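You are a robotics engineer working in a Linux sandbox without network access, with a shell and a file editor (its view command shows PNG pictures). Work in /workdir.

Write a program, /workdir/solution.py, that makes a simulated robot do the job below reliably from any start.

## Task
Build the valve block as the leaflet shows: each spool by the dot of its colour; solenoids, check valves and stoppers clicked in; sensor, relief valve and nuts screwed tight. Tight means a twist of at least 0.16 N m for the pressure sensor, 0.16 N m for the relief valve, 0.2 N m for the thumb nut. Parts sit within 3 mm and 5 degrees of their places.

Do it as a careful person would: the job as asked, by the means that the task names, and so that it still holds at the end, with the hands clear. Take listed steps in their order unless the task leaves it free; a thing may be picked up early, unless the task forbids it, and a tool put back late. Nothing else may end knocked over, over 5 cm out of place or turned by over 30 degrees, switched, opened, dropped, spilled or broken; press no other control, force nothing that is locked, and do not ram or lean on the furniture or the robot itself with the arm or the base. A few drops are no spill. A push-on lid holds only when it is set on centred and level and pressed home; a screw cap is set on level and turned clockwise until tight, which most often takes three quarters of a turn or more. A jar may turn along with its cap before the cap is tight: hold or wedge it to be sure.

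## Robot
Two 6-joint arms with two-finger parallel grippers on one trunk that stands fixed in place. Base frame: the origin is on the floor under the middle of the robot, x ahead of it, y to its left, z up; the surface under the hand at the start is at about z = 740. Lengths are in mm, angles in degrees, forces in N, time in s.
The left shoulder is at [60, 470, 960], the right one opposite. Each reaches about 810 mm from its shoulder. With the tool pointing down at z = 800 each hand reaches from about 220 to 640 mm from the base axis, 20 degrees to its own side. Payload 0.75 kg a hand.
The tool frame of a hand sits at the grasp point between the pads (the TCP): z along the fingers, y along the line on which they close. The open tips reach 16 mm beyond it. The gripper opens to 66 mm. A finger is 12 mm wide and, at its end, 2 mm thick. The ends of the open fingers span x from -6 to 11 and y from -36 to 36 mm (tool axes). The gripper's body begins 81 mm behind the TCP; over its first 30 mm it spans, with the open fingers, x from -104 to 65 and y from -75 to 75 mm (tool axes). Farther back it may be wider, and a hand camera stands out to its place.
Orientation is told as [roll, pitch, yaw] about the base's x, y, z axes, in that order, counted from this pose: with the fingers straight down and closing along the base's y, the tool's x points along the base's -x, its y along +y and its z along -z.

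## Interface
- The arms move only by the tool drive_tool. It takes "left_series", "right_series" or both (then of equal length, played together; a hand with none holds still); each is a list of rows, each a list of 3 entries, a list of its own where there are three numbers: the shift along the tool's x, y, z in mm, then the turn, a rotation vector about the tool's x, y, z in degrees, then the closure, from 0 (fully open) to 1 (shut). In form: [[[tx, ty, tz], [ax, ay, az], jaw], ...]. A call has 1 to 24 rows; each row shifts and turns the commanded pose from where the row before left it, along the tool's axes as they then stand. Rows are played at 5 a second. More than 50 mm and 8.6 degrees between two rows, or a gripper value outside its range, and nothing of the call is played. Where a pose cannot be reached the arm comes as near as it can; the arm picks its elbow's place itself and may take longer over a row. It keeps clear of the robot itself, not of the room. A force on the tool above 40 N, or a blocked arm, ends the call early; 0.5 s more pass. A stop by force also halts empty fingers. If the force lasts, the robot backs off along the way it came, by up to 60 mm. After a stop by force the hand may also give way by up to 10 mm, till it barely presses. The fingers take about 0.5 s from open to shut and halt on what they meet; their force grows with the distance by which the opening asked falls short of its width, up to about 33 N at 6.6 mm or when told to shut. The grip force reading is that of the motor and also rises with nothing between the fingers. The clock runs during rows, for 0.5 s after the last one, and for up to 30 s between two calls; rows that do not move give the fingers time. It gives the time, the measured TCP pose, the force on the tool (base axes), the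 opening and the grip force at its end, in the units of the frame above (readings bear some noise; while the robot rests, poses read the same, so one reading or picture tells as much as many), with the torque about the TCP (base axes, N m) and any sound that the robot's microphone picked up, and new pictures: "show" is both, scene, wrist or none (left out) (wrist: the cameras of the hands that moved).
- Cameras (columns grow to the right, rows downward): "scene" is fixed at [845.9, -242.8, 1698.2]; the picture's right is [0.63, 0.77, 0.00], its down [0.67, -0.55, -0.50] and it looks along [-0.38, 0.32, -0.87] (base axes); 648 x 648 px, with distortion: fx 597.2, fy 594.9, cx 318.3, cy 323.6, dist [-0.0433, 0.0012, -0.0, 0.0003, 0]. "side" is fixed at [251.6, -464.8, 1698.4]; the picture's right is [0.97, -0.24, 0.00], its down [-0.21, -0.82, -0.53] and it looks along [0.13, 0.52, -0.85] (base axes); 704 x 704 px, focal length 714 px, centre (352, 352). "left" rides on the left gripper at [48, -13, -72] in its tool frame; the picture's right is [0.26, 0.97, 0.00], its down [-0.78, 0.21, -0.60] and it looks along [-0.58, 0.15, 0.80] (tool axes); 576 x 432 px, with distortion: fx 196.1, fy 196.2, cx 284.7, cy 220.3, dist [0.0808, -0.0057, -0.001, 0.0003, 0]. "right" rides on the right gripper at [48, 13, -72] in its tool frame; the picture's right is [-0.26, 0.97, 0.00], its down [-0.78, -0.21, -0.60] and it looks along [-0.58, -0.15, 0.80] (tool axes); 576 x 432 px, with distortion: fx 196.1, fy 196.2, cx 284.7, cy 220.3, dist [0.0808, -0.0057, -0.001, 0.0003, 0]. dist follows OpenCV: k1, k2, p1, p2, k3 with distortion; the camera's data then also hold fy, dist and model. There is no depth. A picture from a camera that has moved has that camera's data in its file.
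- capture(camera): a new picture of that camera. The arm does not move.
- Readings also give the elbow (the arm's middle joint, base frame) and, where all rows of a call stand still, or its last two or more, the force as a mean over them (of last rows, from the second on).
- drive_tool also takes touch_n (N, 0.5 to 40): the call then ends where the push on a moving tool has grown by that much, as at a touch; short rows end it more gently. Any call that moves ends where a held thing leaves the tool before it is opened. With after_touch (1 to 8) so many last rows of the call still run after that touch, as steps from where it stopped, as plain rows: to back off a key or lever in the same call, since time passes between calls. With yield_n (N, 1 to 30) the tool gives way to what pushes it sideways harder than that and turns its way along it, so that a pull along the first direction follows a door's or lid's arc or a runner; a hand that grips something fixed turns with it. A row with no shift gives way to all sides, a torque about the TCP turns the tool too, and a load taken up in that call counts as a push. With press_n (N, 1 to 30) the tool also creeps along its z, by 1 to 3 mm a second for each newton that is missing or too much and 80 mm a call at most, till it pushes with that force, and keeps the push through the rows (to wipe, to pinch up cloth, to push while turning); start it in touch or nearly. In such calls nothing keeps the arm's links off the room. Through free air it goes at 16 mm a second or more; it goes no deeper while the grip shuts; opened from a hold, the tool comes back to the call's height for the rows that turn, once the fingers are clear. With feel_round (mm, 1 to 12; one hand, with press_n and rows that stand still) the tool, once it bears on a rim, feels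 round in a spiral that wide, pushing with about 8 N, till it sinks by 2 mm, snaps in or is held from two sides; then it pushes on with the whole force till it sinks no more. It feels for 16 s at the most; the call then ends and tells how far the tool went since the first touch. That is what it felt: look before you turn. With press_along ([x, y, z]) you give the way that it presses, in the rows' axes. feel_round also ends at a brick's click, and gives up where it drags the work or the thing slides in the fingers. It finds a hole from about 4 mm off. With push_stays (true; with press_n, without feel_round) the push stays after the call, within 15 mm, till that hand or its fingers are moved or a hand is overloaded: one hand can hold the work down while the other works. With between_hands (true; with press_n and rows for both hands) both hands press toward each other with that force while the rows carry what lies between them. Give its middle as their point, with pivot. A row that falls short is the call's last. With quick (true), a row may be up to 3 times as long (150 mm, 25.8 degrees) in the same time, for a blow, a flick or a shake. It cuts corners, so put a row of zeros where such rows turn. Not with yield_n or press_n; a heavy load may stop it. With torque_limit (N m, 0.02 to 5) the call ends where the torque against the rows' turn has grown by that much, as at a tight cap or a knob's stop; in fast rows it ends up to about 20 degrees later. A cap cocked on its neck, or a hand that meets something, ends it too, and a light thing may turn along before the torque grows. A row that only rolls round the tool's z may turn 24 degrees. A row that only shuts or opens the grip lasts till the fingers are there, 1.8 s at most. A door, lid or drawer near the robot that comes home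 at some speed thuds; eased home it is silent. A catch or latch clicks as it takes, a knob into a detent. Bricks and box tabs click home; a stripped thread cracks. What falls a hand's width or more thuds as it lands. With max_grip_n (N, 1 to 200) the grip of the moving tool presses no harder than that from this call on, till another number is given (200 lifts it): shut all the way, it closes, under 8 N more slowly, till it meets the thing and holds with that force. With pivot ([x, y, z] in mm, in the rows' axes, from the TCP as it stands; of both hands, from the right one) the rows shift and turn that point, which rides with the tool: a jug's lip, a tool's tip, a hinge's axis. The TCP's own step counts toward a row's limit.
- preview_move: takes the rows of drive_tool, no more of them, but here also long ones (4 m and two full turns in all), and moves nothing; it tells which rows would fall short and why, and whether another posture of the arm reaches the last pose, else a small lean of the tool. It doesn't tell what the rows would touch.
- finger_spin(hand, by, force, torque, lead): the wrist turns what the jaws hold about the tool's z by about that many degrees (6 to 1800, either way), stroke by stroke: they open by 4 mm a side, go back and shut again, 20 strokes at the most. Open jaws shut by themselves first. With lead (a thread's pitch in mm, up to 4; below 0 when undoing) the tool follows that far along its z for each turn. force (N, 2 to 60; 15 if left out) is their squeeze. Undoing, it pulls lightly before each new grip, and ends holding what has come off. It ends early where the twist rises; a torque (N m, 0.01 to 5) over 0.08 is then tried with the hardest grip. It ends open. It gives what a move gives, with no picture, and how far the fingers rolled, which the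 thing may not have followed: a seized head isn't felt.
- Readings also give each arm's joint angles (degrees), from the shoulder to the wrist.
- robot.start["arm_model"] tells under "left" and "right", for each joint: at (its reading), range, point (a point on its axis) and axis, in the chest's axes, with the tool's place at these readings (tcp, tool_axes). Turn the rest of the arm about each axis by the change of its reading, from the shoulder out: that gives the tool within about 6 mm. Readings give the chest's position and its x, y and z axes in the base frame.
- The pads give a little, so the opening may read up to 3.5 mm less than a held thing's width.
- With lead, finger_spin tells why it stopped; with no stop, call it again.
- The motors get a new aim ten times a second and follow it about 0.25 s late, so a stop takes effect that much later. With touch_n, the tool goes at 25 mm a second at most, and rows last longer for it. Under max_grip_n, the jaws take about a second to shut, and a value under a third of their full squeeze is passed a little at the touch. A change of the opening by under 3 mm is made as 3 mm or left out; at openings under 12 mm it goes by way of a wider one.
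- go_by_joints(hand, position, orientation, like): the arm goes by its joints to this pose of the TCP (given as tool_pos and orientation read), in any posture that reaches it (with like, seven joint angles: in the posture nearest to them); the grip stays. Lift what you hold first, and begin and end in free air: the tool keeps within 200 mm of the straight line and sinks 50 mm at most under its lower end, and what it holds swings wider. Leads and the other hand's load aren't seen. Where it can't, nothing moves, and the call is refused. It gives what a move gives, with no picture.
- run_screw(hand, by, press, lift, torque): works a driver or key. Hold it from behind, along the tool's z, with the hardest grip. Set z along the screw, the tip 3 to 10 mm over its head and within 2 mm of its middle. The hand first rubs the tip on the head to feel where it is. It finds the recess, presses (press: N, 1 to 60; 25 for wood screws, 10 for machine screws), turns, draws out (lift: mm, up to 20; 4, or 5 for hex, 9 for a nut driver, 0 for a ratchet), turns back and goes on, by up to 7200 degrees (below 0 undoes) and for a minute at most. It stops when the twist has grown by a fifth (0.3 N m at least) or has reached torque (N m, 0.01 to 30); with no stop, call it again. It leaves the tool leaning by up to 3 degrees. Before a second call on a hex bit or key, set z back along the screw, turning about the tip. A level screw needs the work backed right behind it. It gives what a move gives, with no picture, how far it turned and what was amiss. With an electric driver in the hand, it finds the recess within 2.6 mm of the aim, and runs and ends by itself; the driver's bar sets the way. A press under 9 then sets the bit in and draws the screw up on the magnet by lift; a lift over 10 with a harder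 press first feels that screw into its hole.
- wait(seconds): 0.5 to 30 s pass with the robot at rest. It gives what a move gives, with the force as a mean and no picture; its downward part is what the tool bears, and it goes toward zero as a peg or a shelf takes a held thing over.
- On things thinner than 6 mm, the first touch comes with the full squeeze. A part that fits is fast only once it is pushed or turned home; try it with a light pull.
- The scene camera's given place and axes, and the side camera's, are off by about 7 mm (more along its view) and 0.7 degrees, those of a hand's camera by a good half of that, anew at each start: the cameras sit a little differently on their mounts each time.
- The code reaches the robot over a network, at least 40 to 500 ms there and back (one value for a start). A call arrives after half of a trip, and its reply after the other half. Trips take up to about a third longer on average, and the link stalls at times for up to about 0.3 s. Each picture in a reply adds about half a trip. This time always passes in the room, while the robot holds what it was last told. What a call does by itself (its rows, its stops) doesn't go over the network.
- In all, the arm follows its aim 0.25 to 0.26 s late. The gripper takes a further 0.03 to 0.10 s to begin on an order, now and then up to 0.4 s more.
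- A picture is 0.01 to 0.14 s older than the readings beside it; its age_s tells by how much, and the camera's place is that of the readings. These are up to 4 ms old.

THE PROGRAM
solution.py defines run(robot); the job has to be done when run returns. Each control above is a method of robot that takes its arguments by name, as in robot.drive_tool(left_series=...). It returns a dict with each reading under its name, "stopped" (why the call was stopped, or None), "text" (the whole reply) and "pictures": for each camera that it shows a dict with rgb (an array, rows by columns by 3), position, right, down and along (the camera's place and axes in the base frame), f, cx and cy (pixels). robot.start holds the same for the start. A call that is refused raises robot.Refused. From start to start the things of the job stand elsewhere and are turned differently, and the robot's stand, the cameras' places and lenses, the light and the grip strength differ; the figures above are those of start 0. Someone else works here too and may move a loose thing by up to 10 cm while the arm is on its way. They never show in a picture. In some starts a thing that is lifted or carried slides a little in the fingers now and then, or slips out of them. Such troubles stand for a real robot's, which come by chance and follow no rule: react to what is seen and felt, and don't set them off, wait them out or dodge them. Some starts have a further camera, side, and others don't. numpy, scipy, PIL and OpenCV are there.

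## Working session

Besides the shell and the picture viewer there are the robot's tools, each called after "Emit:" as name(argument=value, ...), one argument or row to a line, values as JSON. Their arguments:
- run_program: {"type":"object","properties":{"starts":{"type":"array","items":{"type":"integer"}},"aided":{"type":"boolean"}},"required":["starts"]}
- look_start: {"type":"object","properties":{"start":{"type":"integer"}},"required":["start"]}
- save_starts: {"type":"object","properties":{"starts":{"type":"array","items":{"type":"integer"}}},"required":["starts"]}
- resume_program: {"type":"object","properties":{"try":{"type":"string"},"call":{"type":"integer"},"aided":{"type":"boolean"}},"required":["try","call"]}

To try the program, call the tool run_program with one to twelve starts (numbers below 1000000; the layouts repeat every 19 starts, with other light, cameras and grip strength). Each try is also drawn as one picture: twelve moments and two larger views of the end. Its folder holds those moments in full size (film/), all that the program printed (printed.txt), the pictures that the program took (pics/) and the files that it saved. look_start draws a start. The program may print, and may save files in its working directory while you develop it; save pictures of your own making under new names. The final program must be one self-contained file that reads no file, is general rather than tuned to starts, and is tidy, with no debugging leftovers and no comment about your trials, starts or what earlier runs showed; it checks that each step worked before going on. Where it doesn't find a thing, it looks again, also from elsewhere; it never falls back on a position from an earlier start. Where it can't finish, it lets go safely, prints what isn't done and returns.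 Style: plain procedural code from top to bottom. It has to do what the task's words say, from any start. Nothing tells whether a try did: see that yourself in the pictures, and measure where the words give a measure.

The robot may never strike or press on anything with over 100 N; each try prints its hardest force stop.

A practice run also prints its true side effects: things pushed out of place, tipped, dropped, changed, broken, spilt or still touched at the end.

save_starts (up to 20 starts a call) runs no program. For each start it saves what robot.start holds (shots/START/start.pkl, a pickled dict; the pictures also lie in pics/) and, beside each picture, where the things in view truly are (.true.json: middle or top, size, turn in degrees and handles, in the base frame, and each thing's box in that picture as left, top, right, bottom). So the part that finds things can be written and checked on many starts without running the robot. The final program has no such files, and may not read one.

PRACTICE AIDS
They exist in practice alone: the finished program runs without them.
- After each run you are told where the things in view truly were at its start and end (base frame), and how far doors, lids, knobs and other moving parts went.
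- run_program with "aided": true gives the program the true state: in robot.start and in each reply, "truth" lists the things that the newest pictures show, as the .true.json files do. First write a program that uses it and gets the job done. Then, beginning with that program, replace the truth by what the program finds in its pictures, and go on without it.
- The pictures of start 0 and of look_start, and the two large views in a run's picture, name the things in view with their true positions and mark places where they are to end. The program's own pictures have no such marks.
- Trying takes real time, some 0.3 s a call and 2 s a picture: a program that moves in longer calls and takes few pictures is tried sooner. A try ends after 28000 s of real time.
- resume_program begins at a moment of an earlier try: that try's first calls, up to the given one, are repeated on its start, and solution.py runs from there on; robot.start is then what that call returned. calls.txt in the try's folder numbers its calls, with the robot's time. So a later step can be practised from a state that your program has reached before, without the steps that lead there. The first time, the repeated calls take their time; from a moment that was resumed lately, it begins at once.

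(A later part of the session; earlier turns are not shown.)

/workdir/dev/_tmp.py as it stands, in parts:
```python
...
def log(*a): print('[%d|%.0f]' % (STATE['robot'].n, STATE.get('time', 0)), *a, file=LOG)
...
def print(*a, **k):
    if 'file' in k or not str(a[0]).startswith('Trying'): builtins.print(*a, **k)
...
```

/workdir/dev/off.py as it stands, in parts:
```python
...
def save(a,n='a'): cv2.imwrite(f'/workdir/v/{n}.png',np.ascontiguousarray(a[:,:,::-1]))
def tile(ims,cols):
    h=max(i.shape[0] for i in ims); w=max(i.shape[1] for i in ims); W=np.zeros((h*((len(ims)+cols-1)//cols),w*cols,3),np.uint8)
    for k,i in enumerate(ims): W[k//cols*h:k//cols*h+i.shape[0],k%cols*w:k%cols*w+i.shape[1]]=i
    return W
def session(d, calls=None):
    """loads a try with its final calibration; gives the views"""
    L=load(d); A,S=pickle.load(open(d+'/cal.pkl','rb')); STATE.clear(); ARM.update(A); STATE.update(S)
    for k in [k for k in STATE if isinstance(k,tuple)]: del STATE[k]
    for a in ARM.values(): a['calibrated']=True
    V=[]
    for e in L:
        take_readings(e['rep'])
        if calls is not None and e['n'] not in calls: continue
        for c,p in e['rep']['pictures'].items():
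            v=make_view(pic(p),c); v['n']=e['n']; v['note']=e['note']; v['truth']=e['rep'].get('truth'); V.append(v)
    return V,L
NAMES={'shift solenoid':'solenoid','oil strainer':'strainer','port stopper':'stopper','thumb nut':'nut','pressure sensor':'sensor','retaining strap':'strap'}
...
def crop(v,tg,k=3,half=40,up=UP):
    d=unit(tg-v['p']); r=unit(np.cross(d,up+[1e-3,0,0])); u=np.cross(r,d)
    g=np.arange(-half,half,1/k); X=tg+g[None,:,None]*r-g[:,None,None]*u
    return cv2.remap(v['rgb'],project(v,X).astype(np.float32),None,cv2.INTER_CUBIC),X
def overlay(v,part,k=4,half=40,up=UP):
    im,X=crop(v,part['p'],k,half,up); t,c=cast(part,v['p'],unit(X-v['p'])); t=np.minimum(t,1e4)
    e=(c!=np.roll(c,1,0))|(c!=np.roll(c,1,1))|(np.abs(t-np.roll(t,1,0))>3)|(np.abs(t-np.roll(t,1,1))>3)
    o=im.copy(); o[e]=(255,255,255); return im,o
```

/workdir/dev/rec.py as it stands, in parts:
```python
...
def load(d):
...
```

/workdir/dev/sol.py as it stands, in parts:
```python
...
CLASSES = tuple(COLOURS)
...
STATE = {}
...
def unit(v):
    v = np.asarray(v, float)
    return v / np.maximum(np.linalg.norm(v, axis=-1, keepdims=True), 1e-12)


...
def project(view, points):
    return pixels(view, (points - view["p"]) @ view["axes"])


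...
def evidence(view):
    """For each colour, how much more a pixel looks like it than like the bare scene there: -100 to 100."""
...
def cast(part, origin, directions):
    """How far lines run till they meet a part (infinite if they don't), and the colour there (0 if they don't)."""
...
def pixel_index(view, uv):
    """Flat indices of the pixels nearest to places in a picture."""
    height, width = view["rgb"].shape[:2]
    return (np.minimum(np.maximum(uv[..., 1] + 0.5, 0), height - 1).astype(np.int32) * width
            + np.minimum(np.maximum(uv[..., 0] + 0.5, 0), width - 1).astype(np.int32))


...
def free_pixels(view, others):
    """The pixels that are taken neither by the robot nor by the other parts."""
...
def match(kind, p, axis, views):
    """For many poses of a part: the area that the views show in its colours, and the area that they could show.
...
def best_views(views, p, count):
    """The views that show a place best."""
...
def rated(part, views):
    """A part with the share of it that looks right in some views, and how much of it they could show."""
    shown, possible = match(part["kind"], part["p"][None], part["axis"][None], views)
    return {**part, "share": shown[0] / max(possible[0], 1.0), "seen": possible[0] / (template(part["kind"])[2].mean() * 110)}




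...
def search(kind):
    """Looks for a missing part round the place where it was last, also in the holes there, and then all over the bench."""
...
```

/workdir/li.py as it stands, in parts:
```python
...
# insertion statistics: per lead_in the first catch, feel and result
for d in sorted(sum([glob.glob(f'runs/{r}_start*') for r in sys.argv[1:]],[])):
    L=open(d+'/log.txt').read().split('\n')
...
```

```bash
cd /workdir && grep -nE "TROUBLE|search|take_up|put_down|put_in|set_aside|make_room|inspect" runs/023_start2/log.txt | sed -n 14,60p | cut -c1-150
```

```text
328:[166|601]  search solenoid
387:[191|687]  search solenoid
446:[216|767]  search solenoid
504:[240|849]  search solenoid
562:[264|931]  search solenoid
620:[289|1026]  search solenoid
678:[313|1114]  search solenoid
705:[320|1143]  take_up <left solenoid 534,333,754 b-45 cost 0/6 -> seat 464,-75,820>
712:[326|1153]  put_in left <solenoid 464,-75,820 t0 y0> 0.6,0.8,0.0
739:[342|1190]  take_up <left solenoid 325,137,754 b-45 cost 0/7 -> seat 464,-31,820>
746:[348|1201]  put_in left <solenoid 464,-31,820 t0 y0> 1.0,0.1,0.0
779:[367|1262]  take_up <right solenoid 595,-134,754 b-112 cost 0/17 -> table 399,-657,754>
785:[372|1271]  put_down right <solenoid 399,-657,754 t90 y30> -0.5,0.9,-0.0
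789:[375|1277]   TROUBLE the arm was stopped on its way: stopped in row 4 (right hand): the held thing left the tool; the commanded pose is now the me
791:[376|1279]  search solenoid
817:[383|1300]  take_up <right solenoid 616,-166,754 b53 cost 0/6 -> seat 465,-163,820>
823:[388|1309]  put_in right <solenoid 465,-163,820 t0 y0> 1.0,0.1,0.0
841:[401|1334]  search solenoid
852:[401|1334]  search solenoid
863:[401|1334]  search solenoid
874:[401|1334]  search solenoid
885:[401|1334]  search solenoid
896:[401|1334]  search solenoid
907:[401|1334]  search solenoid
918:[401|1334]  search solenoid
929:[401|1334]  search solenoid
940:[401|1334]  search solenoid
951:[401|1334]  search solenoid
962:[401|1334]  search solenoid
973:[401|1334]  search solenoid
984:[401|1334]  search solenoid
995:[401|1334]  search solenoid
1006:[401|1334]  search solenoid
1017:[401|1334]  search solenoid
1028:[401|1334]  search solenoid
1039:[401|1334]  search solenoid
1050:[401|1334]  search solenoid
1061:[401|1334]  search solenoid
1072:[401|1334]  search solenoid
1083:[401|1334]  search solenoid
1094:[401|1334]  search solenoid
1105:[401|1334]  search solenoid
1116:[401|1334]  search solenoid
1127:[401|1334]  search solenoid
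1138:[401|1334]  search solenoid
1149:[401|1334]  search solenoid
1160:[401|1334]  search solenoid
```

```bash
cd /workdir && for s in 0 2 3 4 11 14 15; do echo "== $s"; grep -B4 -m3 "TROUBLE the arm was stopped" runs/023_start$s/log.txt | grep -vE "^--" | sed 's/  */ /g; s/; the commanded pose is now.*//' | grep -vE "TROUBLE" | cut -c1-150; done
```

```text
== 0
[103|385] put_in left <blue spool 471,35,784 t0 y0> 0.8,0.6,0.0
[104|388] . l 10 26.9,-52.7,77.0 m 4.1,13.8,-1.1 F -1,0,0 T0.00 w0.0 stopped in row 9 (left hand): the held thing left the tool
[105|389] . l 0 26.6,-52.3,77.0 m 3.8,14.2,-1.0 F -2,2,-1 T-0.02 w0.0 nt
[106|391] . l 6 25.9,-52.1,105.9 m -0.7,0.2,-1.1 F 0,0,-2 T-0.06 w0.0 nt
[250|726] put_down left <solenoid 279,262,754 t90 y30> 0.3,-0.6,0.8
[251|727] . l 24 114.1,17.2,-6.7 m 282.9,-147.9,-11.8 F -0,1,-1 T-0.06 w26.9 stopped in row 5 (left hand): the force on the tool passed its limit at 5
[252|728] . l 0 114.0,16.9,-6.7 m 282.9,-148.1,-11.8 F 2,-1,-1 T-0.04 w26.9 e -0.7,0.5,0.1 t106 y-124
[253|730] . l 6 105.5,18.8,19.1 m 0.2,0.5,-2.9 F 5,-2,-3 T-0.04 w26.9 e -0.2,0.5,-0.7 t106 y-124
[622|1541] put_in right <check valve 420,47,794 t0 y0> 0.1,1.0,0.0
[623|1542] . r 22 -61.1,-258.0,48.9 m -26.8,-204.8,-12.2 F -1,-2,-0 T0.02 w0.0 stopped in row 5 (right hand): the held thing left the tool
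[624|1543] . r 0 -60.3,-257.7,49.4 m -26.0,-204.4,-11.7 F -0,-0,0 T0.01 w0.0 nt
[625|1545] . r 6 -71.8,-255.9,76.4 m 0.2,0.2,-0.6 F 2,2,-1 T0.02 w0.0 nt
== 2
[372|1271] put_down right <solenoid 399,-657,754 t90 y30> -0.5,0.9,-0.0
[373|1274] . r 18 190.2,-101.9,58.0 m 226.9,453.4,50.4 F 2,1,-0 T0.00 w0.0 stopped in row 4 (right hand): the held thing left the tool
[374|1275] . r 0 189.7,-102.3,57.7 m 226.3,453.0,50.1 F -1,-0,-0 T0.00 w0.0 nt
[375|1277] . r 6 189.0,-101.7,87.7 m -0.6,0.6,0.1 F 1,-0,-1 T-0.05 w0.0 nt
== 3
[426|1219] put_in left <sensor 472,246,816 t0 y0> -0.9,0.4,0.0
[427|1221] . l 19 -77.9,538.1,10.6 m -48.0,450.6,-70.2 F 1,-0,0 T-0.03 w0.0 stopped in row 1 (left hand): the held thing left the tool
[428|1222] . l 0 -77.9,538.1,10.6 m -47.9,450.6,-70.2 F -0,1,0 T0.03 w0.0 nt
[429|1224] . l 6 -76.8,538.7,41.3 m 1.0,0.5,0.7 F 2,2,-1 T-0.02 w0.0 nt
== 4
[58|278] put_in right <red spool 424,-80,784 t0 y0> -0.8,0.6,0.0
[59|281] . r 13 -82.1,238.0,157.5 m -104.3,170.7,80.6 F -1,-1,-0 T-0.04 w0.0 stopped in row 5 (right hand): the held thing left the tool
[60|282] . r 0 -82.2,237.7,157.4 m -104.4,170.4,80.5 F -1,-1,-1 T-0.02 w0.0 nt
[61|284] . r 6 -82.6,237.4,187.5 m -0.4,-0.3,-0.1 F -0,0,-2 T-0.03 w0.0 nt
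[75|325] put_in left <red spool 424,-80,784 t0 y0> 1.0,-0.0,-0.0
[76|328] . l 24 -13.8,196.8,111.6 m -35.2,124.0,35.0 F -2,2,1 T-0.01 w0.0 stopped in row 12 (left hand): the held thing left the tool
[77|329] . l 0 -14.0,196.6,111.9 m -35.3,123.8,35.3 F -0,0,0 T0.03 w0.0 nt
[78|331] . l 6 -10.4,217.8,133.1 m 0.4,-0.3,0.5 F 2,-3,-1 T-0.03 w0.0 nt
== 11
[166|509] put_in left <solenoid 467,74,820 t0 y0> -1.0,0.0,0.0
[167|510] . l 24 -103.9,276.4,69.9 m -125.7,291.7,-6.9 F -0,-0,-1 T0.02 w0.0 stopped in row 4 (left hand): the held thing left the tool
[168|511] . l 0 -104.3,275.7,70.2 m -126.1,291.0,-6.6 F -1,-1,-0 T0.02 w0.0 nt
[169|513] . l 6 -104.1,275.8,99.5 m 0.3,0.1,-0.7 F -1,-0,-1 T0.01 w0.0 nt
[528|1365] put_in right <check valve 417,42,794 t0 y0> 0.1,1.0,0.0
[529|1368] . r 24 -130.8,-126.9,59.0 m -95.0,-74.1,0.8 F -2,-2,0 T0.05 w0.0 stopped in row 13 (right hand): the held thing left the tool
[530|1370] . r 0 -130.2,-126.1,59.4 m -94.4,-73.4,1.1 F 0,2,-1 T0.02 w0.0 nt
[531|1371] . r 6 -134.1,-133.6,86.9 m 0.3,-0.5,-1.4 F 2,3,0 T0.01 w0.0 nt
== 14
[120|425] put_in left <solenoid 465,121,820 t0 y0> 1.0,-0.1,-0.0
[121|427] . l 24 -32.1,324.2,67.1 m -54.3,300.7,-13.5 F -1,-0,1 T0.02 w0.0 stopped in row 7 (left hand): the held thing left the tool
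[122|428] . l 0 -31.7,323.8,67.4 m -53.8,300.2,-13.2 F -0,-1,0 T0.04 w0.0 thud nt
[123|430] . l 6 -47.0,321.3,92.4 m 0.0,-0.7,-0.7 F 2,-0,-2 T0.03 w0.0 thud nt
[140|480] put_in left <solenoid 465,165,820 t0 y0> -1.0,0.1,0.0
[141|482] . l 24 228.2,167.2,112.1 m 205.5,96.2,36.7 F 1,-0,-0 T0.05 w0.0 stopped in row 4 (left hand): the held thing left the tool
[142|483] . l 0 228.1,167.2,112.1 m 205.5,96.2,36.7 F 0,-1,-1 T-0.06 w0.0 nt
[143|485] . l 6 228.1,167.7,141.3 m -0.3,-0.3,-0.8 F -0,0,-1 T-0.04 w0.0 nt
[280|897] . r 2 -116.4,-763.6,-8.0 m 16.2,18.9,4.0 F 2,2,2 T0.08 w66.0 PIC 
[281|899] . r 18 -111.7,-767.9,11.8 m 23.0,-62.8,8.6 F -1,0,-0 T0.05 w66.0 stopped in row 4 (right hand): the arm was blocked
[282|900] . r 0 -112.0,-767.3,11.9 m 22.8,-62.2,8.7 F -0,1,-1 T-0.01 w66.0 
[283|902] . r 6 -113.7,-766.8,40.5 m -0.9,0.7,-1.3 F 2,-1,-1 T0.00 w66.0 
== 15
[156|485] put_in left <solenoid 475,66,820 t0 y0> -1.0,0.1,0.0
[157|488] . l 24 110.2,333.3,64.8 m 87.2,260.6,-9.9 F -2,-1,0 T0.03 w0.0 stopped in row 7 (left hand): the held thing left the tool
[158|488] . l 0 110.2,333.3,64.8 m 87.2,260.6,-9.9 F 0,-0,0 T-0.02 w0.0 nt
[159|490] . l 6 116.2,333.5,93.1 m -0.9,-0.1,-0.9 F 0,0,-1 T-0.01 w0.0 nt
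[253|684] put_in left <strap 475,0,841 t90 y90> 1.0,-0.0,0.0
[254|686] . l 8 -32.0,-17.9,119.6 m -54.0,-18.5,18.5 F -1,1,-0 T0.04 w0.0 stopped in row 4 (left hand): the held thing left the tool
[255|687] . l 0 -32.0,-17.9,119.6 m -54.0,-18.5,18.5 F 0,0,-1 T0.04 w0.0 nt
[256|689] . l 6 -33.9,-17.0,147.8 m -0.2,0.9,-1.7 F 0,-0,-2 T-0.02 w0.0 nt
```

```bash
cd /workdir && sed -n '1,330p' runs/023_start2/log.txt | grep -vE "\] +\. " | sed 's/  */ /g' | cut -c1-140 | sed -n '1,75p'
```

```text
[0|0] survey
[32|188] loose <strap 317,-99,760 t90 y90 sh0.75>
[32|188] loose <solenoid 535,334,754 t90 y139 sh0.54>
[32|188] loose <solenoid 553,-39,754 t90 y-114 sh0.55>
[32|188] loose <solenoid 595,-134,754 t91 y11 sh0.43>
[32|188] loose <solenoid 325,134,756 t96 y101 sh0.47>
[32|188] loose <relief valve 520,-348,773 t0 y0 sh0.65>
[32|188] loose <blue spool 340,318,764 t0 y0 sh0.63>
[32|188] loose <red spool 372,126,764 t0 y0 sh0.54>
[32|188] loose <stopper 363,-425,751 t0 y0 sh0.49>
[32|188] loose <red spool 358,11,764 t0 y0 sh0.57>
[32|188] loose <stopper 318,-364,750 t90 y-99 sh0.57>
[32|188] loose <nut 490,-441,768 t0 y0 sh0.59>
[32|188] loose <nut 521,-493,768 t0 y0 sh0.63>
[32|188] loose <check valve 370,-249,748 t90 y84 sh0.53>
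[32|188] loose <check valve 303,-244,748 t90 y-168 sh0.60>
[32|188] loose <sensor 528,-151,753 t90 y-96 sh0.57>
[32|188] loose <strainer 276,-314,763 t0 y0 sh0.46>
[32|188] loose <blue spool 271,123,764 t0 y0 sh0.42>
[32|188] rss 287 {66.0: 'red spool', 22.0: 'blue spool', -22.0: 'red spool', -66.0: 'blue spool'} {'block': array([442.26, -97.67, 796.77, 0
[32|188] fetch_early [10]
[32|188] set_aside <solenoid 553,-39,754 t90 y-114 sh0.55>
[32|188] look_before <right solenoid 553,-39,754 b60* cost 0/19 -> table 301,-573,772>
[36|231] review [2] <solenoid 553,-39,754 t90 y-114 sh0.55>
[36|231] measure <solenoid 552,-40,755 t86 y-115 sh0.50 sn1.14> 2 e 0.6,0.3,-1.2 t90 y-116
[36|231] = look_before True 
[36|231] take_up <right solenoid 552,-40,755 b60* cost 0/19 -> table 301,-573,772>
[40|243] put_down right <solenoid 301,-573,772 t0 y0> 0.4,0.9,0.0
[46|255] do_step [<red spool 464,-31,784 t0 y0> <red spool 464,-119,784 t0 y0>]
[46|255] best_move [<red spool 372,126,764 t0 y0 sh0.54> <red spool 358,11,764 t0 y0 sh0.57>] [<red spool 464,-31,784 t0 y0> <red spool 464,
[46|255] = best_move <right red spool 358,11,764 b-7 cost 0/0 -> seat 464,-119,784> 
[46|255] look_before <right red spool 358,11,764 b-7 cost 0/0 -> seat 464,-119,784>
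[50|282] review [2] <red spool 358,11,764 t0 y0 sh0.57>
[50|282] measure <red spool 358,11,764 t0 y0 sh0.43 sn0.64> 2 e 0.1,0.0,-0.5 t0 y-95
[50|282] = look_before True 
[50|282] take_up <right red spool 358,11,764 b-7 cost 0/0 -> seat 464,-119,784>
[54|292] put_in right <red spool 464,-119,784 t0 y0> -0.6,0.8,0.0
[55|295] lead_in right red spool 466.0,-118.3,847.1
[55|295] find_hole right red spool 466.0,-118.3,847.1
[57|299] = find_hole 466.0,-118.3,847.1 
[58|300] = lead_in True 
[61|305] SEATED <red spool 464,-119,784 t0 y0 sh0.57 sn0.40>
[61|305] best_move [<red spool 372,126,764 t0 y0 sh0.54>] [<red spool 464,-31,784 t0 y0>]
[61|305] = best_move <right red spool 372,126,764 b-30 cost 0/2 -> seat 464,-31,784> 
[61|305] look_before <right red spool 372,126,764 b-30 cost 0/2 -> seat 464,-31,784>
[64|314] review [2] <red spool 372,126,764 t0 y0 sh0.54>
[64|314] measure <red spool 371,126,764 t0 y0 sh0.40 sn0.74> 2 e 1.7,-0.6,-0.5 t0 y-147
[64|314] measure <solenoid 323,137,755 t91 y102 sh0.57 sn0.90> 2 e 1.6,-1.5,-0.9 t90 y102
[64|314] measure <red spool 370,126,766 t0 y0 sh0.45 sn0.71> 2 e 1.8,-0.3,-2.0 t0 y-147
[64|314] = look_before True 
[64|314] take_up <right red spool 370,126,766 b-30 cost 0/2 -> seat 464,-31,784>
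[68|322] put_in right <red spool 464,-31,784 t0 y0> -0.8,0.6,0.0
[69|327] lead_in right red spool 461.8,-33.9,846.9
[69|327] find_hole right red spool 461.8,-33.9,846.9
[73|334] = find_hole 461.8,-33.9,846.9 
[74|336] = lead_in True 
[77|340] SEATED <red spool 464,-31,784 t0 y0 sh0.48 sn0.44>
[77|340] = do_step True 
[77|340] do_step [<blue spool 464,-75,784 t0 y0> <blue spool 465,-163,784 t0 y0>]
[77|340] best_move [<blue spool 340,318,764 t0 y0 sh0.63> <blue spool 271,123,764 t0 y0 sh0.42>] [<blue spool 464,-75,784 t0 y0> <blue spool
[77|340] = best_move <right blue spool 271,123,764 b-23 cost 0/1 -> seat 464,-75,784> 
[77|340] look_before <right blue spool 271,123,764 b-23 cost 0/1 -> seat 464,-75,784>
[80|350] review [2] <blue spool 271,123,764 t0 y0 sh0.42>
[80|350] measure <blue spool 271,121,764 t0 y0 sh0.39 sn0.72> 2 e 1.4,-0.3,-0.7 t0 y116
[80|350] measure <solenoid 323,137,755 t91 y102 sh0.53 sn1.17> 2 e 1.6,-1.9,-0.8 t90 y102
[80|350] measure <blue spool 271,121,764 t0 y0 sh0.39 sn0.72> 2 e 1.4,-0.2,-0.7 t0 y116
[80|350] = look_before True 
[80|350] take_up <right blue spool 271,121,764 b-23 cost 0/1 -> seat 464,-75,784>
[84|359] put_in right <blue spool 464,-75,784 t0 y0> -0.7,0.7,0.0
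[85|361] lead_in right blue spool 463.7,-75.8,847.8
[85|361] find_hole right blue spool 463.7,-75.8,847.8
[87|365] = find_hole 463.7,-75.8,847.8 
[88|366] = lead_in True 
[91|371] SEATED <blue spool 464,-75,784 t0 y0 sh0.53 sn0.44>
[91|371] best_move [<blue spool 340,318,764 t0 y0 sh0.63>] [<blue spool 465,-163,784 t0 y0>]
```

```bash
cd /workdir && for d in runs/02[123]_start*; do echo -n "${d#runs/}: "; awk '/take_up </{n++; match($0,/<[a-z]+ [a-z ]+/); k=substr($0,RSTART+1,RLENGTH-1)} /held thing left|slipped in the fingers/{ if ($0 ~ /TROUBLE the arm/) next; printf "#%d %s%s; ", n, k, ($0 ~ /left the tool/ ? "DROP" : "slip")} END{print "(" n ")"}' $d/log.txt; done | sort -t t -k3 -n | cut -c1-170
```

```text
021_start0: #7 left solenoid DROP; #12 left solenoid DROP; #24 right check valve DROP; #28 left check valve DROP; #28 left check valve slip; (39)
023_start0: #5 left blue spool DROP; #10 left solenoid DROP; #10 left solenoid slip; #17 right nut slip; #26 right check valve DROP; (29)
022_start1: (23)
021_start2: #26 right check valve DROP; (26)
023_start2: #8 right solenoid DROP; (9)
022_start3: #3 left red spool DROP; #12 left solenoid DROP; (34)
023_start3: #18 left sensor DROP; (25)
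022_start4: #2 right red spool DROP; #2 right red spool slip; (29)
023_start4: #2 right red spool DROP; #3 left red spool DROP; (24)
022_start5: (25)
021_start6: (30)
023_start6: (20)
022_start7: #5 left blue spool DROP; (14)
023_start7: #6 left blue spool DROP; #6 left blue spool slip; (17)
022_start8: (16)
022_start9: #6 left solenoid DROP; #18 right relief valve DROP; #18 right relief valve slip; (26)
022_start10: #20 right relief valve DROP; #20 right relief valve slip; (27)
022_start11: (13)
023_start11: #8 left solenoid DROP; #18 right check valve DROP; (23)
021_start12: (26)
021_start13: (42)
023_start13: (23)
022_start14: (3)
023_start14: #6 left solenoid DROP; #7 left solenoid DROP; (9)
022_start15: #6 left solenoid slip; (6)
023_start15: #2 left red spool DROP; #2 left red spool slip; #8 left solenoid DROP; #14 left strap DROP; (33)
021_start16: #6 left solenoid DROP; (23)
022_start17: (20)
023_start17: (25)
023_start18: #1 left solenoid DROP; #1 left solenoid slip; (27)
```

```bash
cd /workdir && sed -n '200,335p' runs/023_start2/log.txt | grep -vE "\] +(\. |loose)" | sed 's/  */ /g' | cut -c1-140 | tail -22; sed -n '328,704p' runs/023_start2/log.txt | grep -E "measure <solen|loose <solen" | sed 's/  */ /g' | cut -c1-110 | head -16
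```

```text
[140|516] = look_before False 
[140|516] search solenoid
[162|582] measure <solenoid 534,333,755 t85 y139 sh0.55 sn1.18> 3 e -1.9,-1.1,-0.9 t90 y47
[162|582] measure <relief valve 521,-347,772 t0 y0 sh0.63 sn1.01> 4 nt
[162|582] measure <stopper 364,-424,751 t0 y0 sh0.58 sn1.01> 4 e -1.4,1.0,0.0 t0 y135
[162|582] measure <stopper 318,-360,751 t0 y0 sh0.58 sn1.03> 4 e 0.2,-0.7,-0.6 t0 y158
[162|582] measure <nut 490,-442,768 t0 y0 sh0.61 sn0.98> 4 e -0.7,0.4,1.1 t0 y170
[162|582] measure <nut 520,-493,768 t0 y0 sh0.58 sn1.01> 4 e -0.8,0.1,1.0 t0 y130
[162|582] measure <strainer 277,-313,764 t0 y0 sh0.53 sn0.83> 3 e -0.4,-0.4,-0.9 t0 y135
[162|582] measure <check valve 303,-244,748 t90 y-167 sh0.61 sn0.80> 3 e -0.8,1.1,-0.6 t90 y11
[162|582] measure <check valve 371,-249,748 t90 y84 sh0.60 sn0.90> 3 e -1.2,0.5,-0.6 t90 y-98
[162|582] measure <sensor 528,-150,752 t90 y-95 sh0.71 sn0.81> 2 nt
[162|582] measure <solenoid 595,-134,754 t91 y11 sh0.40 sn1.11> 4 e 0.7,-0.7,-0.3 t90 y9
[162|582] measure <solenoid 303,-575,772 t0 y0 sh0.33 sn0.93> 3 e -1.6,2.3,0.1 t0 y-13
[162|582] best_move [4] [4]
[162|582] = best_move <right solenoid 303,-575,772 b0 cost 0/0 -> seat 464,-75,820> 
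[162|582] look_before <right solenoid 303,-575,772 b0 cost 0/0 -> seat 464,-75,820>
[166|601] review [2] <solenoid 303,-575,772 t0 y0 sh0.33>
[166|601] measure <solenoid 303,-576,772 t0 y0 sh0.17 sn0.88> 2 e -1.5,2.8,-0.0 t0 y-13
[166|601] measure <solenoid 303,-576,772 t0 y0 sh0.16 sn0.88> 2 e -1.4,2.8,-0.0 t0 y-13
[166|601] = look_before False 
[166|601] search solenoid
[187|667] measure <solenoid 532,333,757 t83 y141 sh0.53 sn1.19> 2 e 0.1,-0.9,-3.5 t90 y47
[187|667] measure <solenoid 595,-133,754 t91 y10 sh0.37 sn1.16> 4 e 1.1,-1.1,-0.6 t90 y9
[187|667] measure <solenoid 303,-574,772 t0 y0 sh0.33 sn0.75> 2 e -1.9,1.1,-0.4 t0 y-13
[187|667] loose <solenoid 323,137,755 t91 y102 sh0.53>
[187|667] loose <solenoid 532,333,757 t83 y141 sh0.53>
[187|667] loose <solenoid 595,-133,754 t91 y10 sh0.37>
[187|667] loose <solenoid 303,-574,772 t0 y0 sh0.33>
[191|687] measure <solenoid 303,-576,772 t0 y0 sh0.15 sn0.89> 2 e -1.2,2.7,-0.0 t0 y-13
[191|687] measure <solenoid 303,-576,772 t0 y0 sh0.15 sn0.89> 2 e -1.2,2.7,0.0 t0 y-13
[212|748] measure <solenoid 534,333,754 t90 y136 sh0.53 sn1.25> 4 e -1.2,-0.9,-0.1 t90 y47
[212|748] measure <solenoid 595,-133,754 t91 y11 sh0.40 sn1.08> 3 e 1.0,-1.2,-0.3 t90 y9
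[212|748] measure <solenoid 303,-574,772 t0 y0 sh0.31 sn0.96> 3 e -2.1,0.7,0.2 t0 y-13
[212|748] loose <solenoid 323,137,755 t91 y102 sh0.53>
[212|748] loose <solenoid 534,333,754 t90 y136 sh0.53>
[212|748] loose <solenoid 595,-133,754 t91 y11 sh0.40>
[212|748] loose <solenoid 303,-574,772 t0 y0 sh0.31>
```

```bash
cd /workdir && cat > t61.py <<'E'
import sys,re; sys.path.insert(0,'dev')
from off import *
for d in sorted(sum([glob.glob(f'runs/{r}_start*') for r in sys.argv[1:]],[])):
    T=open(d+'/log.txt').read().split('\n'); hits=[i for i,l in enumerate(T) if 'held thing left' in l and 'TROUBLE' not in l]
    if not hits: continue
    L=load(d); A,S=pickle.load(open(d+'/cal.pkl','rb')); B=S['fixture']['block']
    for i in hits:
        n=int(re.match(r'\[(\d+)',T[i]).group(1)); kind=re.search(r'take_up <\w+ ([a-z ]+) \d',[l for l in T[:i] if 'take_up <' in l][-1]).group(1)
        P=np.array(eval(T[i].split()[4]))+B[:3]; m=np.array(eval(T[i].split()[6]))
        def ts(e): return [t for t in e['rep'].get('truth') or [] if NAMES.get(t['name'],t['name'])==kind]
        before={tuple(t['centre']) for e in L if e['n']<n for t in ts(e)}
        new=[t for e in L if n<e['n']<n+45 for t in ts(e) if min([np.linalg.norm(np.subtract(t['centre'],b)) for b in before],default=99)>6 and t['centre'][2]<790]
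        way=-unit(m*[1,1,0])
        if new: c=np.array(new[0]['centre']); print(d[5:].replace('_start','/'),kind,P.round(),'->',c,'t%d'%new[0]['tilt'],'dist %.0f along %.0f'%(np.linalg.norm((c-P)[:2]),(c-P)@way))
        else: print(d[5:].replace('_start','/'),kind,P.round(),'?')
E
python3 t61.py 021 022 023
cat > t62.py <<'E'
import sys,re; sys.path.insert(0,'dev')
from off import *
d=sys.argv[1]; kind=sys.argv[2]; p=np.array(eval(sys.argv[3]),float); ax=unit(np.array(eval(sys.argv[4]),float)); a,b=map(int,sys.argv[5].split(':'))
V,L=session(d,range(a,b+1)); part=dict(kind=kind,p=p,axis=ax); ims=[]
for v in best_views(V,p,4):
    free_pixels(v,[]); r=rated(part,[v]); print(v['n'],v['camera'],'%.2f %.2f'%(r['share'],r['seen']),STATE['gain'][v['camera']])
    im,o=overlay(v,part,3,45); X=crop(v,p,3,45)[1]; E=evidence(v); idx=pixel_index(v,project(v,X)); col=cast(part,v['p'],unit(X-v['p']))[1]
    val=E.reshape(len(CLASSES),-1)[col,idx].astype(float); e=np.zeros_like(im); e[...,1]=np.clip(val,0,100)*2.5*(col>0); e[...,0]=np.clip(-val,0,100)*2.5*(col>0); e[...,2]=60*(col>0)
    ims+=[im,o,e]
save(tile(ims,3))
E
python3 t62.py runs/023_start2 solenoid 302,-574,772 0,0,1 163:166
```

```text
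021/0 solenoid [339. 292. 858.] -> [395. 286. 754.] t90 dist 56 along 35
021/0 solenoid [329. 355. 823.] -> [321. 228. 754.] t90 dist 127 along -65
021/0 check valve [404. -38. 927.] -> [407. -78. 749.] t90 dist 40 along -40
021/0 check valve [343. -73. 805.] -> [328. -72. 748.] t80 dist 15 along -12
021/16 solenoid [480. 208. 812.] -> [537. 178. 770.] t90 dist 64 along -64
021/2 check valve [ 426. -361.  898.] -> [ 272. -186.   52.] t135 dist 233 along 181
022/10 relief valve [ 530. -450.  845.] ?
022/3 red spool [368. 315. 844.] -> [517. 216. 784.] t0 dist 179 along 179
022/3 solenoid [646. 129. 813.] -> [644. 123. 754.] t90 dist 7 along -6
022/4 red spool [278. 107. 836.] -> [245. 115. 748.] t90 dist 34 along -3
022/7 blue spool [519. 352. 854.] -> [564. 420. 748.] t90 dist 81 along -68
022/9 solenoid [418. 272. 850.] -> [386. 404. 754.] t90 dist 136 along -135
022/9 relief valve [ 631. -117.  793.] ?
023/0 blue spool [475.  48. 874.] -> [548. 142. 748.] t90 dist 119 along -111
023/0 solenoid [685. 340. 803.] -> [389. 653. 759.] t90 dist 431 along -313
023/0 check valve [ 387. -157.  846.] -> [ 396. -285.  748.] t80 dist 128 along -125
023/11 solenoid [341. 372. 867.] -> [274. 344. 754.] t90 dist 73 along -0
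023/11 check valve [314. -31. 856.] -> [293.  -4. 755.] t180 dist 34 along -0
023/14 solenoid [411. 424. 864.] -> [111. 290. 128.] t79 dist 328 along 78
023/14 solenoid [671. 267. 909.] -> [626. 304. 754.] t90 dist 58 along 25
023/15 red spool [374. 120. 836.] -> [371.  83. 748.] t90 dist 37 along -3
023/15 solenoid [563. 334. 862.] -> [637. 464. 754.] t90 dist 150 along -147
023/15 strap [421. -18. 917.] -> [338. -23. 757.] t19 dist 83 along -80
023/18 solenoid [587.  -4. 804.] -> [566.  56. 754.] t90 dist 63 along -49
023/2 solenoid [ 632. -200.  855.] -> [ 619. -170.  754.] t90 dist 32 along -20
023/3 sensor [423. 694. 807.] -> [409. 696. 753.] t90 dist 14 along -3
023/4 red spool [321.  91. 954.] -> [285. 128. 748.] t90 dist 51 along -50
023/4 red spool [389.  50. 909.] -> [488.  33. 764.] t89 dist 100 along 43
023/7 blue spool [378. 395. 826.] -> [377. 421. 748.] t90 dist 26 along -25
166 right -0.04 0.75 [0.82 0.87 0.97]
165 right 0.11 1.02 [0.82 0.87 0.97]
```

View /workdir/v/a.png

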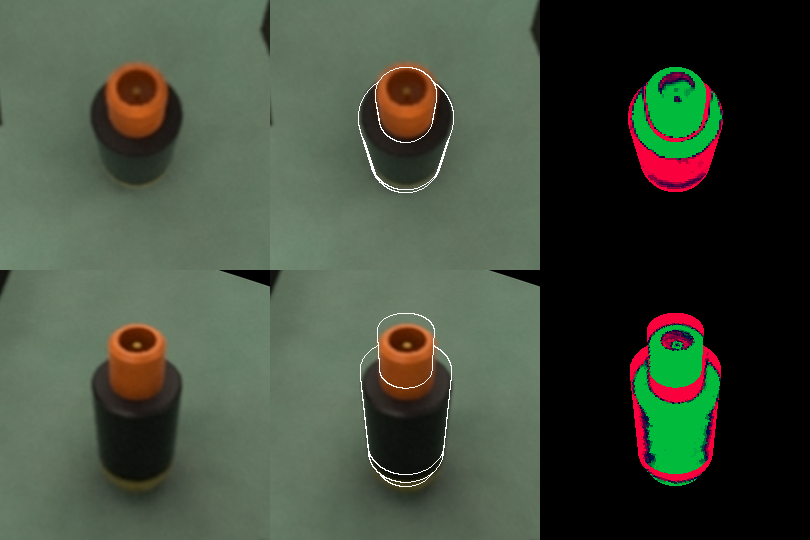

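```bash
cd /workdir && cat src/35_bench.py
```

```text
# ---------------------------------------------------------------- colours and the bench

def bench_grid(step):
    block = STATE["fixture"]["block"]
    xs, ys = np.arange(block[0] - 320, block[0] + 480, step), np.arange(block[1] - 800, block[1] + 800, step)
    return np.stack(np.meshgrid(xs, ys, [TABLE_Z], indexing="ij"), -1)[:, :, 0]


def balance_colours(views):
    """Finds each camera's colour gains from the mat round the block."""
    grid = bench_grid(12).reshape(-1, 3)
    grid = grid[(np.abs(grid[:, :2] - STATE["fixture"]["block"][:2]) < [200, 550]).all(1)]
    for camera in {view["camera"] for view in views}:
        seen = []
        for view in views:
            if view["camera"] == camera:
                uv = project(view, grid)
                seen.append(sample(view["rgb"], uv[in_picture(view, uv, 2) & ~unseen(view, uv)]) + 1.0)
        seen = np.concatenate(seen + [MAT_RGB[None]])
        green = seen[:, 1] / np.maximum(seen[:, 0], 0.9 * seen[:, 2]) * (seen[:, 1] > 50)
        STATE["gain"][camera] = MAT_RGB / np.median(seen[green >= np.percentile(green, 95) - 0.07], 0)


def likelihoods(view):
    """Log likelihood of each pixel under each colour."""
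    if "colour table" not in STATE:
        red, blue, level = np.meshgrid(np.arange(80) * 0.03 - 0.9, np.arange(90) * 0.03 - 1.6, np.arange(32) * 0.1 + 2.5,
                                       indexing="ij")
        STATE["colour table"] = np.array([
            10 * (-np.log(su * sw * (high - low)) - 4 * np.log(1 + (((red - u) / su) ** 2 + ((blue - w) / sw) ** 2) / 6)
                  - 3 * np.log(1 + ((level - np.clip(level, low, high)) / 0.2) ** 2)).ravel()
            for u, su, w, sw, low, high in COLOURS.values()]).round().astype(np.int16)
        STATE["colour table"][CLASSES.index("hole")] = STATE["colour table"][-2:].max(0)
    smooth = cv2.GaussianBlur(view["rgb"].astype(np.float32), (0, 0), 0.6)
    r, g, b = cv2.split(cv2.log(smooth * STATE["gain"][view["camera"]].astype(np.float32) + 10))
    code = ((np.clip((r - g + 0.915) / 0.03, 0, 79).astype(np.int32) * 90 + np.clip((b - g + 1.615) / 0.03, 0, 89).astype(np.int32)) * 32
            + np.clip((np.maximum(np.maximum(r, g), b) - 2.45) / 0.1, 0, 31).astype(np.int32))
    return STATE["colour table"].take(code, 1)


def box_points(pose, half):
    edge = np.linspace(-1, 1, 7)
    rim = np.array([(x, y, 0) for x in edge for y in edge if max(abs(x), abs(y)) == 1]) * np.append(half, 0)
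    top = pose[:3] + rim @ about(2, pose[3]).T
    return np.vstack([top, top * [1, 1, 0] + UP * TABLE_Z])


def leaflet_points(pose, local):
    return np.append(pose[..., :2], pose[..., :1] * 0 + TABLE_Z, -1)[..., None, :] + local @ back(about(2, pose[..., 2]))


def fixture_depth(view):
    """How far each pixel's line of sight runs till it meets the table or a fixture."""
    height, width = view["rgb"].shape[:2]
    ways = rays(view, np.stack(np.meshgrid(np.arange(0.5, width, 2), np.arange(0.5, height, 2)), -1)).astype(np.float32)
    depth = (TABLE_Z - view["p"][2]) / np.minimum(ways[..., 2], -0.01)
    for pose, half, _ in fixed_boxes():
        covered, frame = outline(view, box_points(pose, half), 3)[::2, ::2] > 0, about(2, pose[3])
        sides = np.array([[-half[0], -half[1], -200], [half[0], half[1], 0]]) - (view["p"] - pose[:3]) @ frame
        meets = sides[:, None] / (ways[covered] @ frame + 1e-9)
        entry = meets.min(0).max(1)
        depth[covered] = np.where((entry > 0) & (entry < meets.max(0).min(1)), np.minimum(depth[covered], entry), depth[covered])
    return cv2.resize(depth.astype(np.float32), (width, height), interpolation=0)


def evidence(view):
    """For each colour, how much more a pixel looks like it than like the bare scene there: -100 to 100."""
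    if "evidence" not in view:
        like = likelihoods(view)
        coarse = np.stack(np.meshgrid(*(np.arange(0, size, 4.0) + 1.5 for size in like.shape[:0:-1])), -1)
        spot = on_level(view, coarse, TABLE_Z)[..., :2]
        low, high = STATE["bench"]
        bench = cv2.resize(((spot > low) & (spot < high)).all(-1).astype(np.uint8), like.shape[:0:-1], interpolation=0)
        if "leaflet" in STATE:
            corners = np.array([(x, y * LEAFLET_HALF, z) for y in np.linspace(-1, 1, 7)
                                for x, z in ((0, 0), (LEAFLET_LEAN / 2, LEAFLET_HEIGHT / 2), (LEAFLET_LEAN, LEAFLET_HEIGHT), (LEAFLET_DEPTH, 0))])
            bench[outline(view, leaflet_points(STATE["leaflet"], corners), 4) > 0] = 0
        front = on_fixture("block", [(x, y, z) for y in (-85, -30, 30, 85) for x, z in ((-48, -15), (-48, -45), (-64, -45))])
        ground = {"tray": 1 - bench, "steel": 1 - bench, "black": 1 - bench, "red": 0 * bench, "blue": 0 * bench}
        for pose, half, colour in fixed_boxes():
            covered = outline(view, box_points(pose, half), 2)
            for name in {"tray": ("tray",), "steel": ("steel", "black", "tray"), "black": ("black",)}[colour]:
                ground[name] = ground[name] | covered
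        for y in BORE_Y:
            covered = outline(view, on_fixture("block", ring(8) * 6 + [DOT_X, y, 0]), 2)
            ground["red"], ground["blue"] = ground["red"] | covered, ground["blue"] | covered
        bare = np.maximum(like[0], -40)
        for name, covered in ground.items():
            bare = np.where(covered, np.maximum(bare, like[CLASSES.index(name)]), bare)
        rival = np.maximum(like.max(0) - 25, bare)
        view["evidence"] = np.clip(3 * (like - rival), -100, 100).astype(np.int8)
        view["depth"] = fixture_depth(view)
        view["bench"] = bench & ~outline(view, front, 2) if view["p"][0] < front[:, 0].max() else bench
    return view["evidence"]


def mat_pixels(view):
    """1 where a pixel looks like the mat, -1 where it doesn't, 0 where the robot hides it."""
    like = likelihoods(view)
    return np.where(view["hidden"], 0, np.sign(like[0] - like[1:].max(0))).astype(np.float32)


def find_bench(views):
    """Finds the mat's extent, the cells where it was seen bare, and the leaflet's stand."""
    grid, mats = bench_grid(6), [mat_pixels(view) for view in views]
    votes = np.array([sample(mat, project(view, grid)) * (rays(view, project(view, grid))[..., 2] < -0.35) for view, mat in zip(views, mats)])
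    bare = (votes > 0.5).sum(0) > 0.3 * (votes < -0.5).sum(0)
    labels, _ = ndimage.label(ndimage.binary_opening(bare, np.ones((4, 4))))
    mat = labels == np.bincount(labels[labels > 0]).argmax()
    rows, columns = (np.nonzero(mat.sum(k) > 0.2 * mat.sum(k).max())[0] for k in (1, 0))
    STATE["bench"] = (grid[rows[0], columns[0], :2], grid[rows[-1], columns[-1], :2])

    across = np.linspace(-1, 1, 9) * (LEAFLET_HALF - 6)
    card = np.array([(h * LEAFLET_LEAN, y, h * LEAFLET_HEIGHT) for h in (0.02, 0.1, 0.5, 0.95) for y in across])
    round_it = np.array([(x, y, 0) for x in (-6, -25) for y in across]
                        + [(x, side * (LEAFLET_HALF + y), 0) for x in (3, 20) for y in (6, 20) for side in (1, -1)])
    sign = np.append(-np.ones(len(card)), np.ones(len(round_it)))

    def score(poses):
        points = leaflet_points(poses, np.vstack([card, round_it]))
        return sum(sample(mat, project(view, points)) @ sign for view, mat in zip(views, mats))

    block = STATE["fixture"]["block"]
    poses = np.stack(np.meshgrid(block[0] + np.arange(110, 380, 22), block[1] + np.arange(-300, 301, 50), np.arange(-24, 25, 8)), -1)
    poses = poses.reshape(-1, 3)
    random = np.random.default_rng(0)
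    for size in (1, 1, 0.5, 0.5, 0.25, 0.15):
        poses = poses[np.argsort(-score(poses))[:6]]
        poses = np.vstack([poses, (poses + random.normal(size=(25, 6, 3)) * [10, 25, 4] * size).reshape(-1, 3)])
    STATE["leaflet"] = poses[score(poses).argmax()]
    STATE["heights"] = height_map()
```

```bash
cd /workdir && grep -nE "^\[(27[0-9]|28[0-9]|29[0-2])\|" runs/023_start14/log.txt | grep -v loose | sed 's/  */ /g; s/; the commanded pose is now.*//' | cut -c1-150 | tail -26; python3 - <<'E'
import pickle,glob
for d in sorted(glob.glob('/workdir/runs/023*')):
    A,S=pickle.load(open(d+'/cal.pkl','rb')); B=S['fixture']['block']; print(d[-7:],(S['bench'][0]-B[:2]).round(),(S['bench'][1]-B[:2]).round(),(S['leaflet']-[*B[:2],0]).round(),end=' | ')
E
```

```text
573:[279|896] . r 24 -116.1,-764.6,-8.3 m 16.5,17.8,3.7 F 1,2,1 T-0.07 w66.0 
574:[280|897] . r 2 -116.4,-763.6,-8.0 m 16.2,18.9,4.0 F 2,2,2 T0.08 w66.0 PIC 
575:[281|899] . r 18 -111.7,-767.9,11.8 m 23.0,-62.8,8.6 F -1,0,-0 T0.05 w66.0 stopped in row 4 (right hand): the arm was blocked
576:[282|900] . r 0 -112.0,-767.3,11.9 m 22.8,-62.2,8.7 F -0,1,-1 T-0.01 w66.0 
577:[283|902] . r 6 -113.7,-766.8,40.5 m -0.9,0.7,-1.3 F 2,-1,-1 T0.00 w66.0 
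578:[283|902] TROUBLE the arm was stopped on its way: stopped in row 4 (right hand): the arm was blocked
579:[283|902] best_move [<solenoid 297,-611,754 t90 y27 sh0.23>] [<solenoid 465,33,820 t0 y0>]
580:[283|902] = best_move <right solenoid 297,-611,754 b-45 cost 0/5 -> seat 465,33,820> 
581:[283|902] look_before <right solenoid 297,-611,754 b-45 cost 0/5 -> seat 465,33,820>
582:[284|903] . r 0 -113.9,-766.6,40.7 m -1.0,0.8,-1.1 F -1,0,-0 T0.00 w66.0 
583:[285|905] . r 4 -115.2,-765.6,22.6 m 17.4,16.9,34.6 F 1,-2,-1 T-0.01 w66.0 stopped in row 3 (right hand): the arm was blocked
584:[286|906] . r 0 -115.2,-765.5,22.8 m 17.3,16.9,34.8 F -2,-0,-0 T-0.02 w66.0 
585:[287|908] . r 6 -116.0,-765.2,53.3 m -0.3,0.5,0.5 F -0,0,-1 T0.01 w66.0 
586:[287|908] TROUBLE the arm was stopped on its way: stopped in row 3 (right hand): the arm was blocked
587:[287|908] best_move [<solenoid 297,-611,754 t90 y27 sh0.23>] [<solenoid 465,33,820 t0 y0>]
588:[287|908] = best_move <right solenoid 297,-611,754 b-45 cost 0/5 -> seat 465,33,820> 
589:[287|908] look_before <right solenoid 297,-611,754 b-45 cost 0/5 -> seat 465,33,820>
590:[288|909] . r 0 -116.0,-765.1,53.7 m -0.2,0.6,1.0 F -1,1,1 T0.00 w66.0 
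591:[289|910] . r 4 -116.9,-763.8,27.6 m 15.7,18.6,39.6 F 1,-1,-2 T0.01 w66.0 stopped in row 3 (right hand): the arm was blocked
592:[290|911] . r 0 -116.7,-763.8,28.1 m 15.8,18.7,40.1 F -0,0,-0 T-0.02 w66.0 
593:[291|914] . r 6 -117.2,-763.2,57.4 m -0.3,0.5,-0.7 F -1,0,-2 T-0.02 w66.0 
594:[291|914] TROUBLE the arm was stopped on its way: stopped in row 3 (right hand): the arm was blocked
595:[291|914] best_move [<solenoid 297,-611,754 t90 y27 sh0.23>] [<solenoid 465,33,820 t0 y0>]
596:[291|914] = best_move <right solenoid 297,-611,754 b-45 cost 0/5 -> seat 465,33,820> 
597:[291|914] look_before <right solenoid 297,-611,754 b-45 cost 0/5 -> seat 465,33,820>
598:[292|915] . r 0 -117.2,-762.8,58.2 m -0.3,0.9,0.1 F 0,0,1 T-0.03 w66.0 
_start0 [-224. -692.] [478. 796.] [214. -31.   3.] | start11 [-230. -746.] [478. 796.] [237. -14.   3.] | start13 [-230. -704.] [478. 796.] [242.  49. -10.] | start14 [-224. -800.] [478. 796.] [239.  36. -13.] | start15 [-224. -698.] [478. 796.] [226. -82.  -3.] | start17 [-224. -698.] [478. 796.] [218. -70.  -4.] | start18 [-224. -698.] [478. 700.] [241.  -5.   5.] | _start2 [-224. -698.] [478. 796.] [230.  24.  -8.] | _start3 [-242. -698.] [478. 796.] [203.  -1.   0.] | _start4 [-224. -686.] [478. 700.] [241. -41.  -3.] | _start6 [-236. -704.] [478. 796.] [197. -17.  -5.] | _start7 [-224. -698.] [478. 796.] [221. 121. -10.] | 
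```

```bash
cd /workdir && awk '/^\[25[3-9]\||^\[2[6-9][0-9]\||^\[3[0-9][0-9]\|/' runs/023_start15/log.txt | grep -vE "loose <[^s]|loose <s[eot][^r]|\] +\. .*PIC|strainer" | grep -E "strap|TROUBLE|make_room|push|NO MOVE" | sed 's/  */ /g; s/; the commanded pose is now.*//' | cut -c1-170 | head -50
```

```text
[253|684] put_in left <strap 475,0,841 t90 y90> 1.0,-0.0,0.0
[256|689] TROUBLE the arm was stopped on its way: stopped in row 4 (left hand): the held thing left the tool
[257|691] search strap
[262|708] measure <strap 345,-22,757 t85 y102 sh0.75 sn0.93> 3 e 0.7,-0.7,0.6 t19 y-78
[262|708] loose <strap 345,-22,757 t85 y102 sh0.75>
[262|708] best_move [<strap 345,-22,757 t85 y102 sh0.75>] [<strap 475,0,841 t90 y90>]
[262|708] = best_move <left strap 345,-22,757 b68 cost 0/2 -> seat 475,0,841> 
[262|708] look_before <left strap 345,-22,757 b68 cost 0/2 -> seat 475,0,841>
[266|722] review [2] <strap 345,-22,757 t85 y102 sh0.75>
[266|722] measure <strap 345,-19,755 t86 y102 sh0.74 sn0.80> 2 e 0.9,-3.3,2.0 t19 y-78
[266|722] take_up <left strap 345,-19,755 b68 cost 0/2 -> seat 475,0,841>
[272|731] TROUBLE the fingers missed the strap
[272|731] best_move [<strap 345,-19,755 t86 y102 sh0.74>] [<strap 475,0,841 t90 y90>]
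[272|731] = best_move <left strap 345,-19,755 b-68 cost 0/4 -> seat 475,0,841> 
[272|731] look_before <left strap 345,-19,755 b-68 cost 0/4 -> seat 475,0,841>
[275|740] review [2] <strap 345,-19,755 t86 y102 sh0.74>
[275|740] measure <strap 358,-21,758 t85 y102 sh0.25 sn0.95> 2 e -8.1,-1.3,6.4 t89 y-78
[275|740] measure <strap 358,-22,758 t85 y102 sh0.27 sn0.94> 2 e -8.2,-0.5,6.3 t89 y-78
[275|740] take_up <left strap 358,-22,758 b-68 cost 0/4 -> seat 475,0,841>
[279|747] TROUBLE the fingers did not get down beside the strap
[279|747] best_move [<strap 358,-22,758 t85 y102 sh0.27>] [<strap 475,0,841 t90 y90>]
[279|747] = best_move <left strap 358,-22,758 b68 cost 0/7 -> seat 475,0,841> 
[279|747] look_before <left strap 358,-22,758 b68 cost 0/7 -> seat 475,0,841>
[282|756] review [2] <strap 358,-22,758 t85 y102 sh0.27>
[282|756] measure <strap 374,-27,745 t90 y92 sh0.75 sn0.82> 2 e -1.6,-0.0,-0.3 t0 y-88
[282|756] best_move [<strap 374,-27,745 t90 y92 sh0.75>] [<strap 475,0,841 t90 y90>]
[282|756] = best_move NO MOVE 
[282|756] make_room <strap 374,-27,745 t90 y92 sh0.75>
[301|800] inspect <strap 374,98,745 t90 y92 sh0.75>
[304|811] review [2] <strap 374,98,745 t90 y92 sh0.75>
[304|811] measure <strap 370,96,745 t90 y92 sh0.75 sn0.83> 2 e -0.0,0.3,-0.9 t0 y-88
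[304|811] best_move [<strap 370,96,745 t90 y92 sh0.75>] [<strap 475,0,841 t90 y90>]
[304|811] = best_move NO MOVE 
[304|811] make_room <strap 370,96,745 t90 y92 sh0.75>
[320|846] best_move [<strap 370,96,745 t90 y92 sh0.75>] [<strap 475,0,841 t90 y90>]
[320|846] = best_move NO MOVE 
[320|846] make_room <strap 370,96,745 t90 y92 sh0.75>
[334|879] best_move [<strap 370,96,745 t90 y92 sh0.75>] [<strap 475,0,841 t90 y90>]
[334|879] = best_move NO MOVE 
[334|879] make_room <strap 370,96,745 t90 y92 sh0.75>
[347|907] best_move [<strap 370,96,745 t90 y92 sh0.75>] [<strap 475,0,841 t90 y90>]
[347|907] = best_move NO MOVE 
[347|907] make_room <strap 370,96,745 t90 y92 sh0.75>
[351|918] best_move [<strap 370,96,745 t90 y92 sh0.75>] [<strap 475,0,841 t90 y90>]
[351|918] = best_move NO MOVE 
[351|918] make_room <strap 370,96,745 t90 y92 sh0.75>
[354|928] best_move [<strap 370,96,745 t90 y92 sh0.75>] [<strap 475,0,841 t90 y90>]
[354|928] = best_move NO MOVE 
[354|928] make_room <strap 370,96,745 t90 y92 sh0.75>
[356|933] best_move [<strap 370,96,745 t90 y92 sh0.75>] [<strap 475,0,841 t90 y90>]
```

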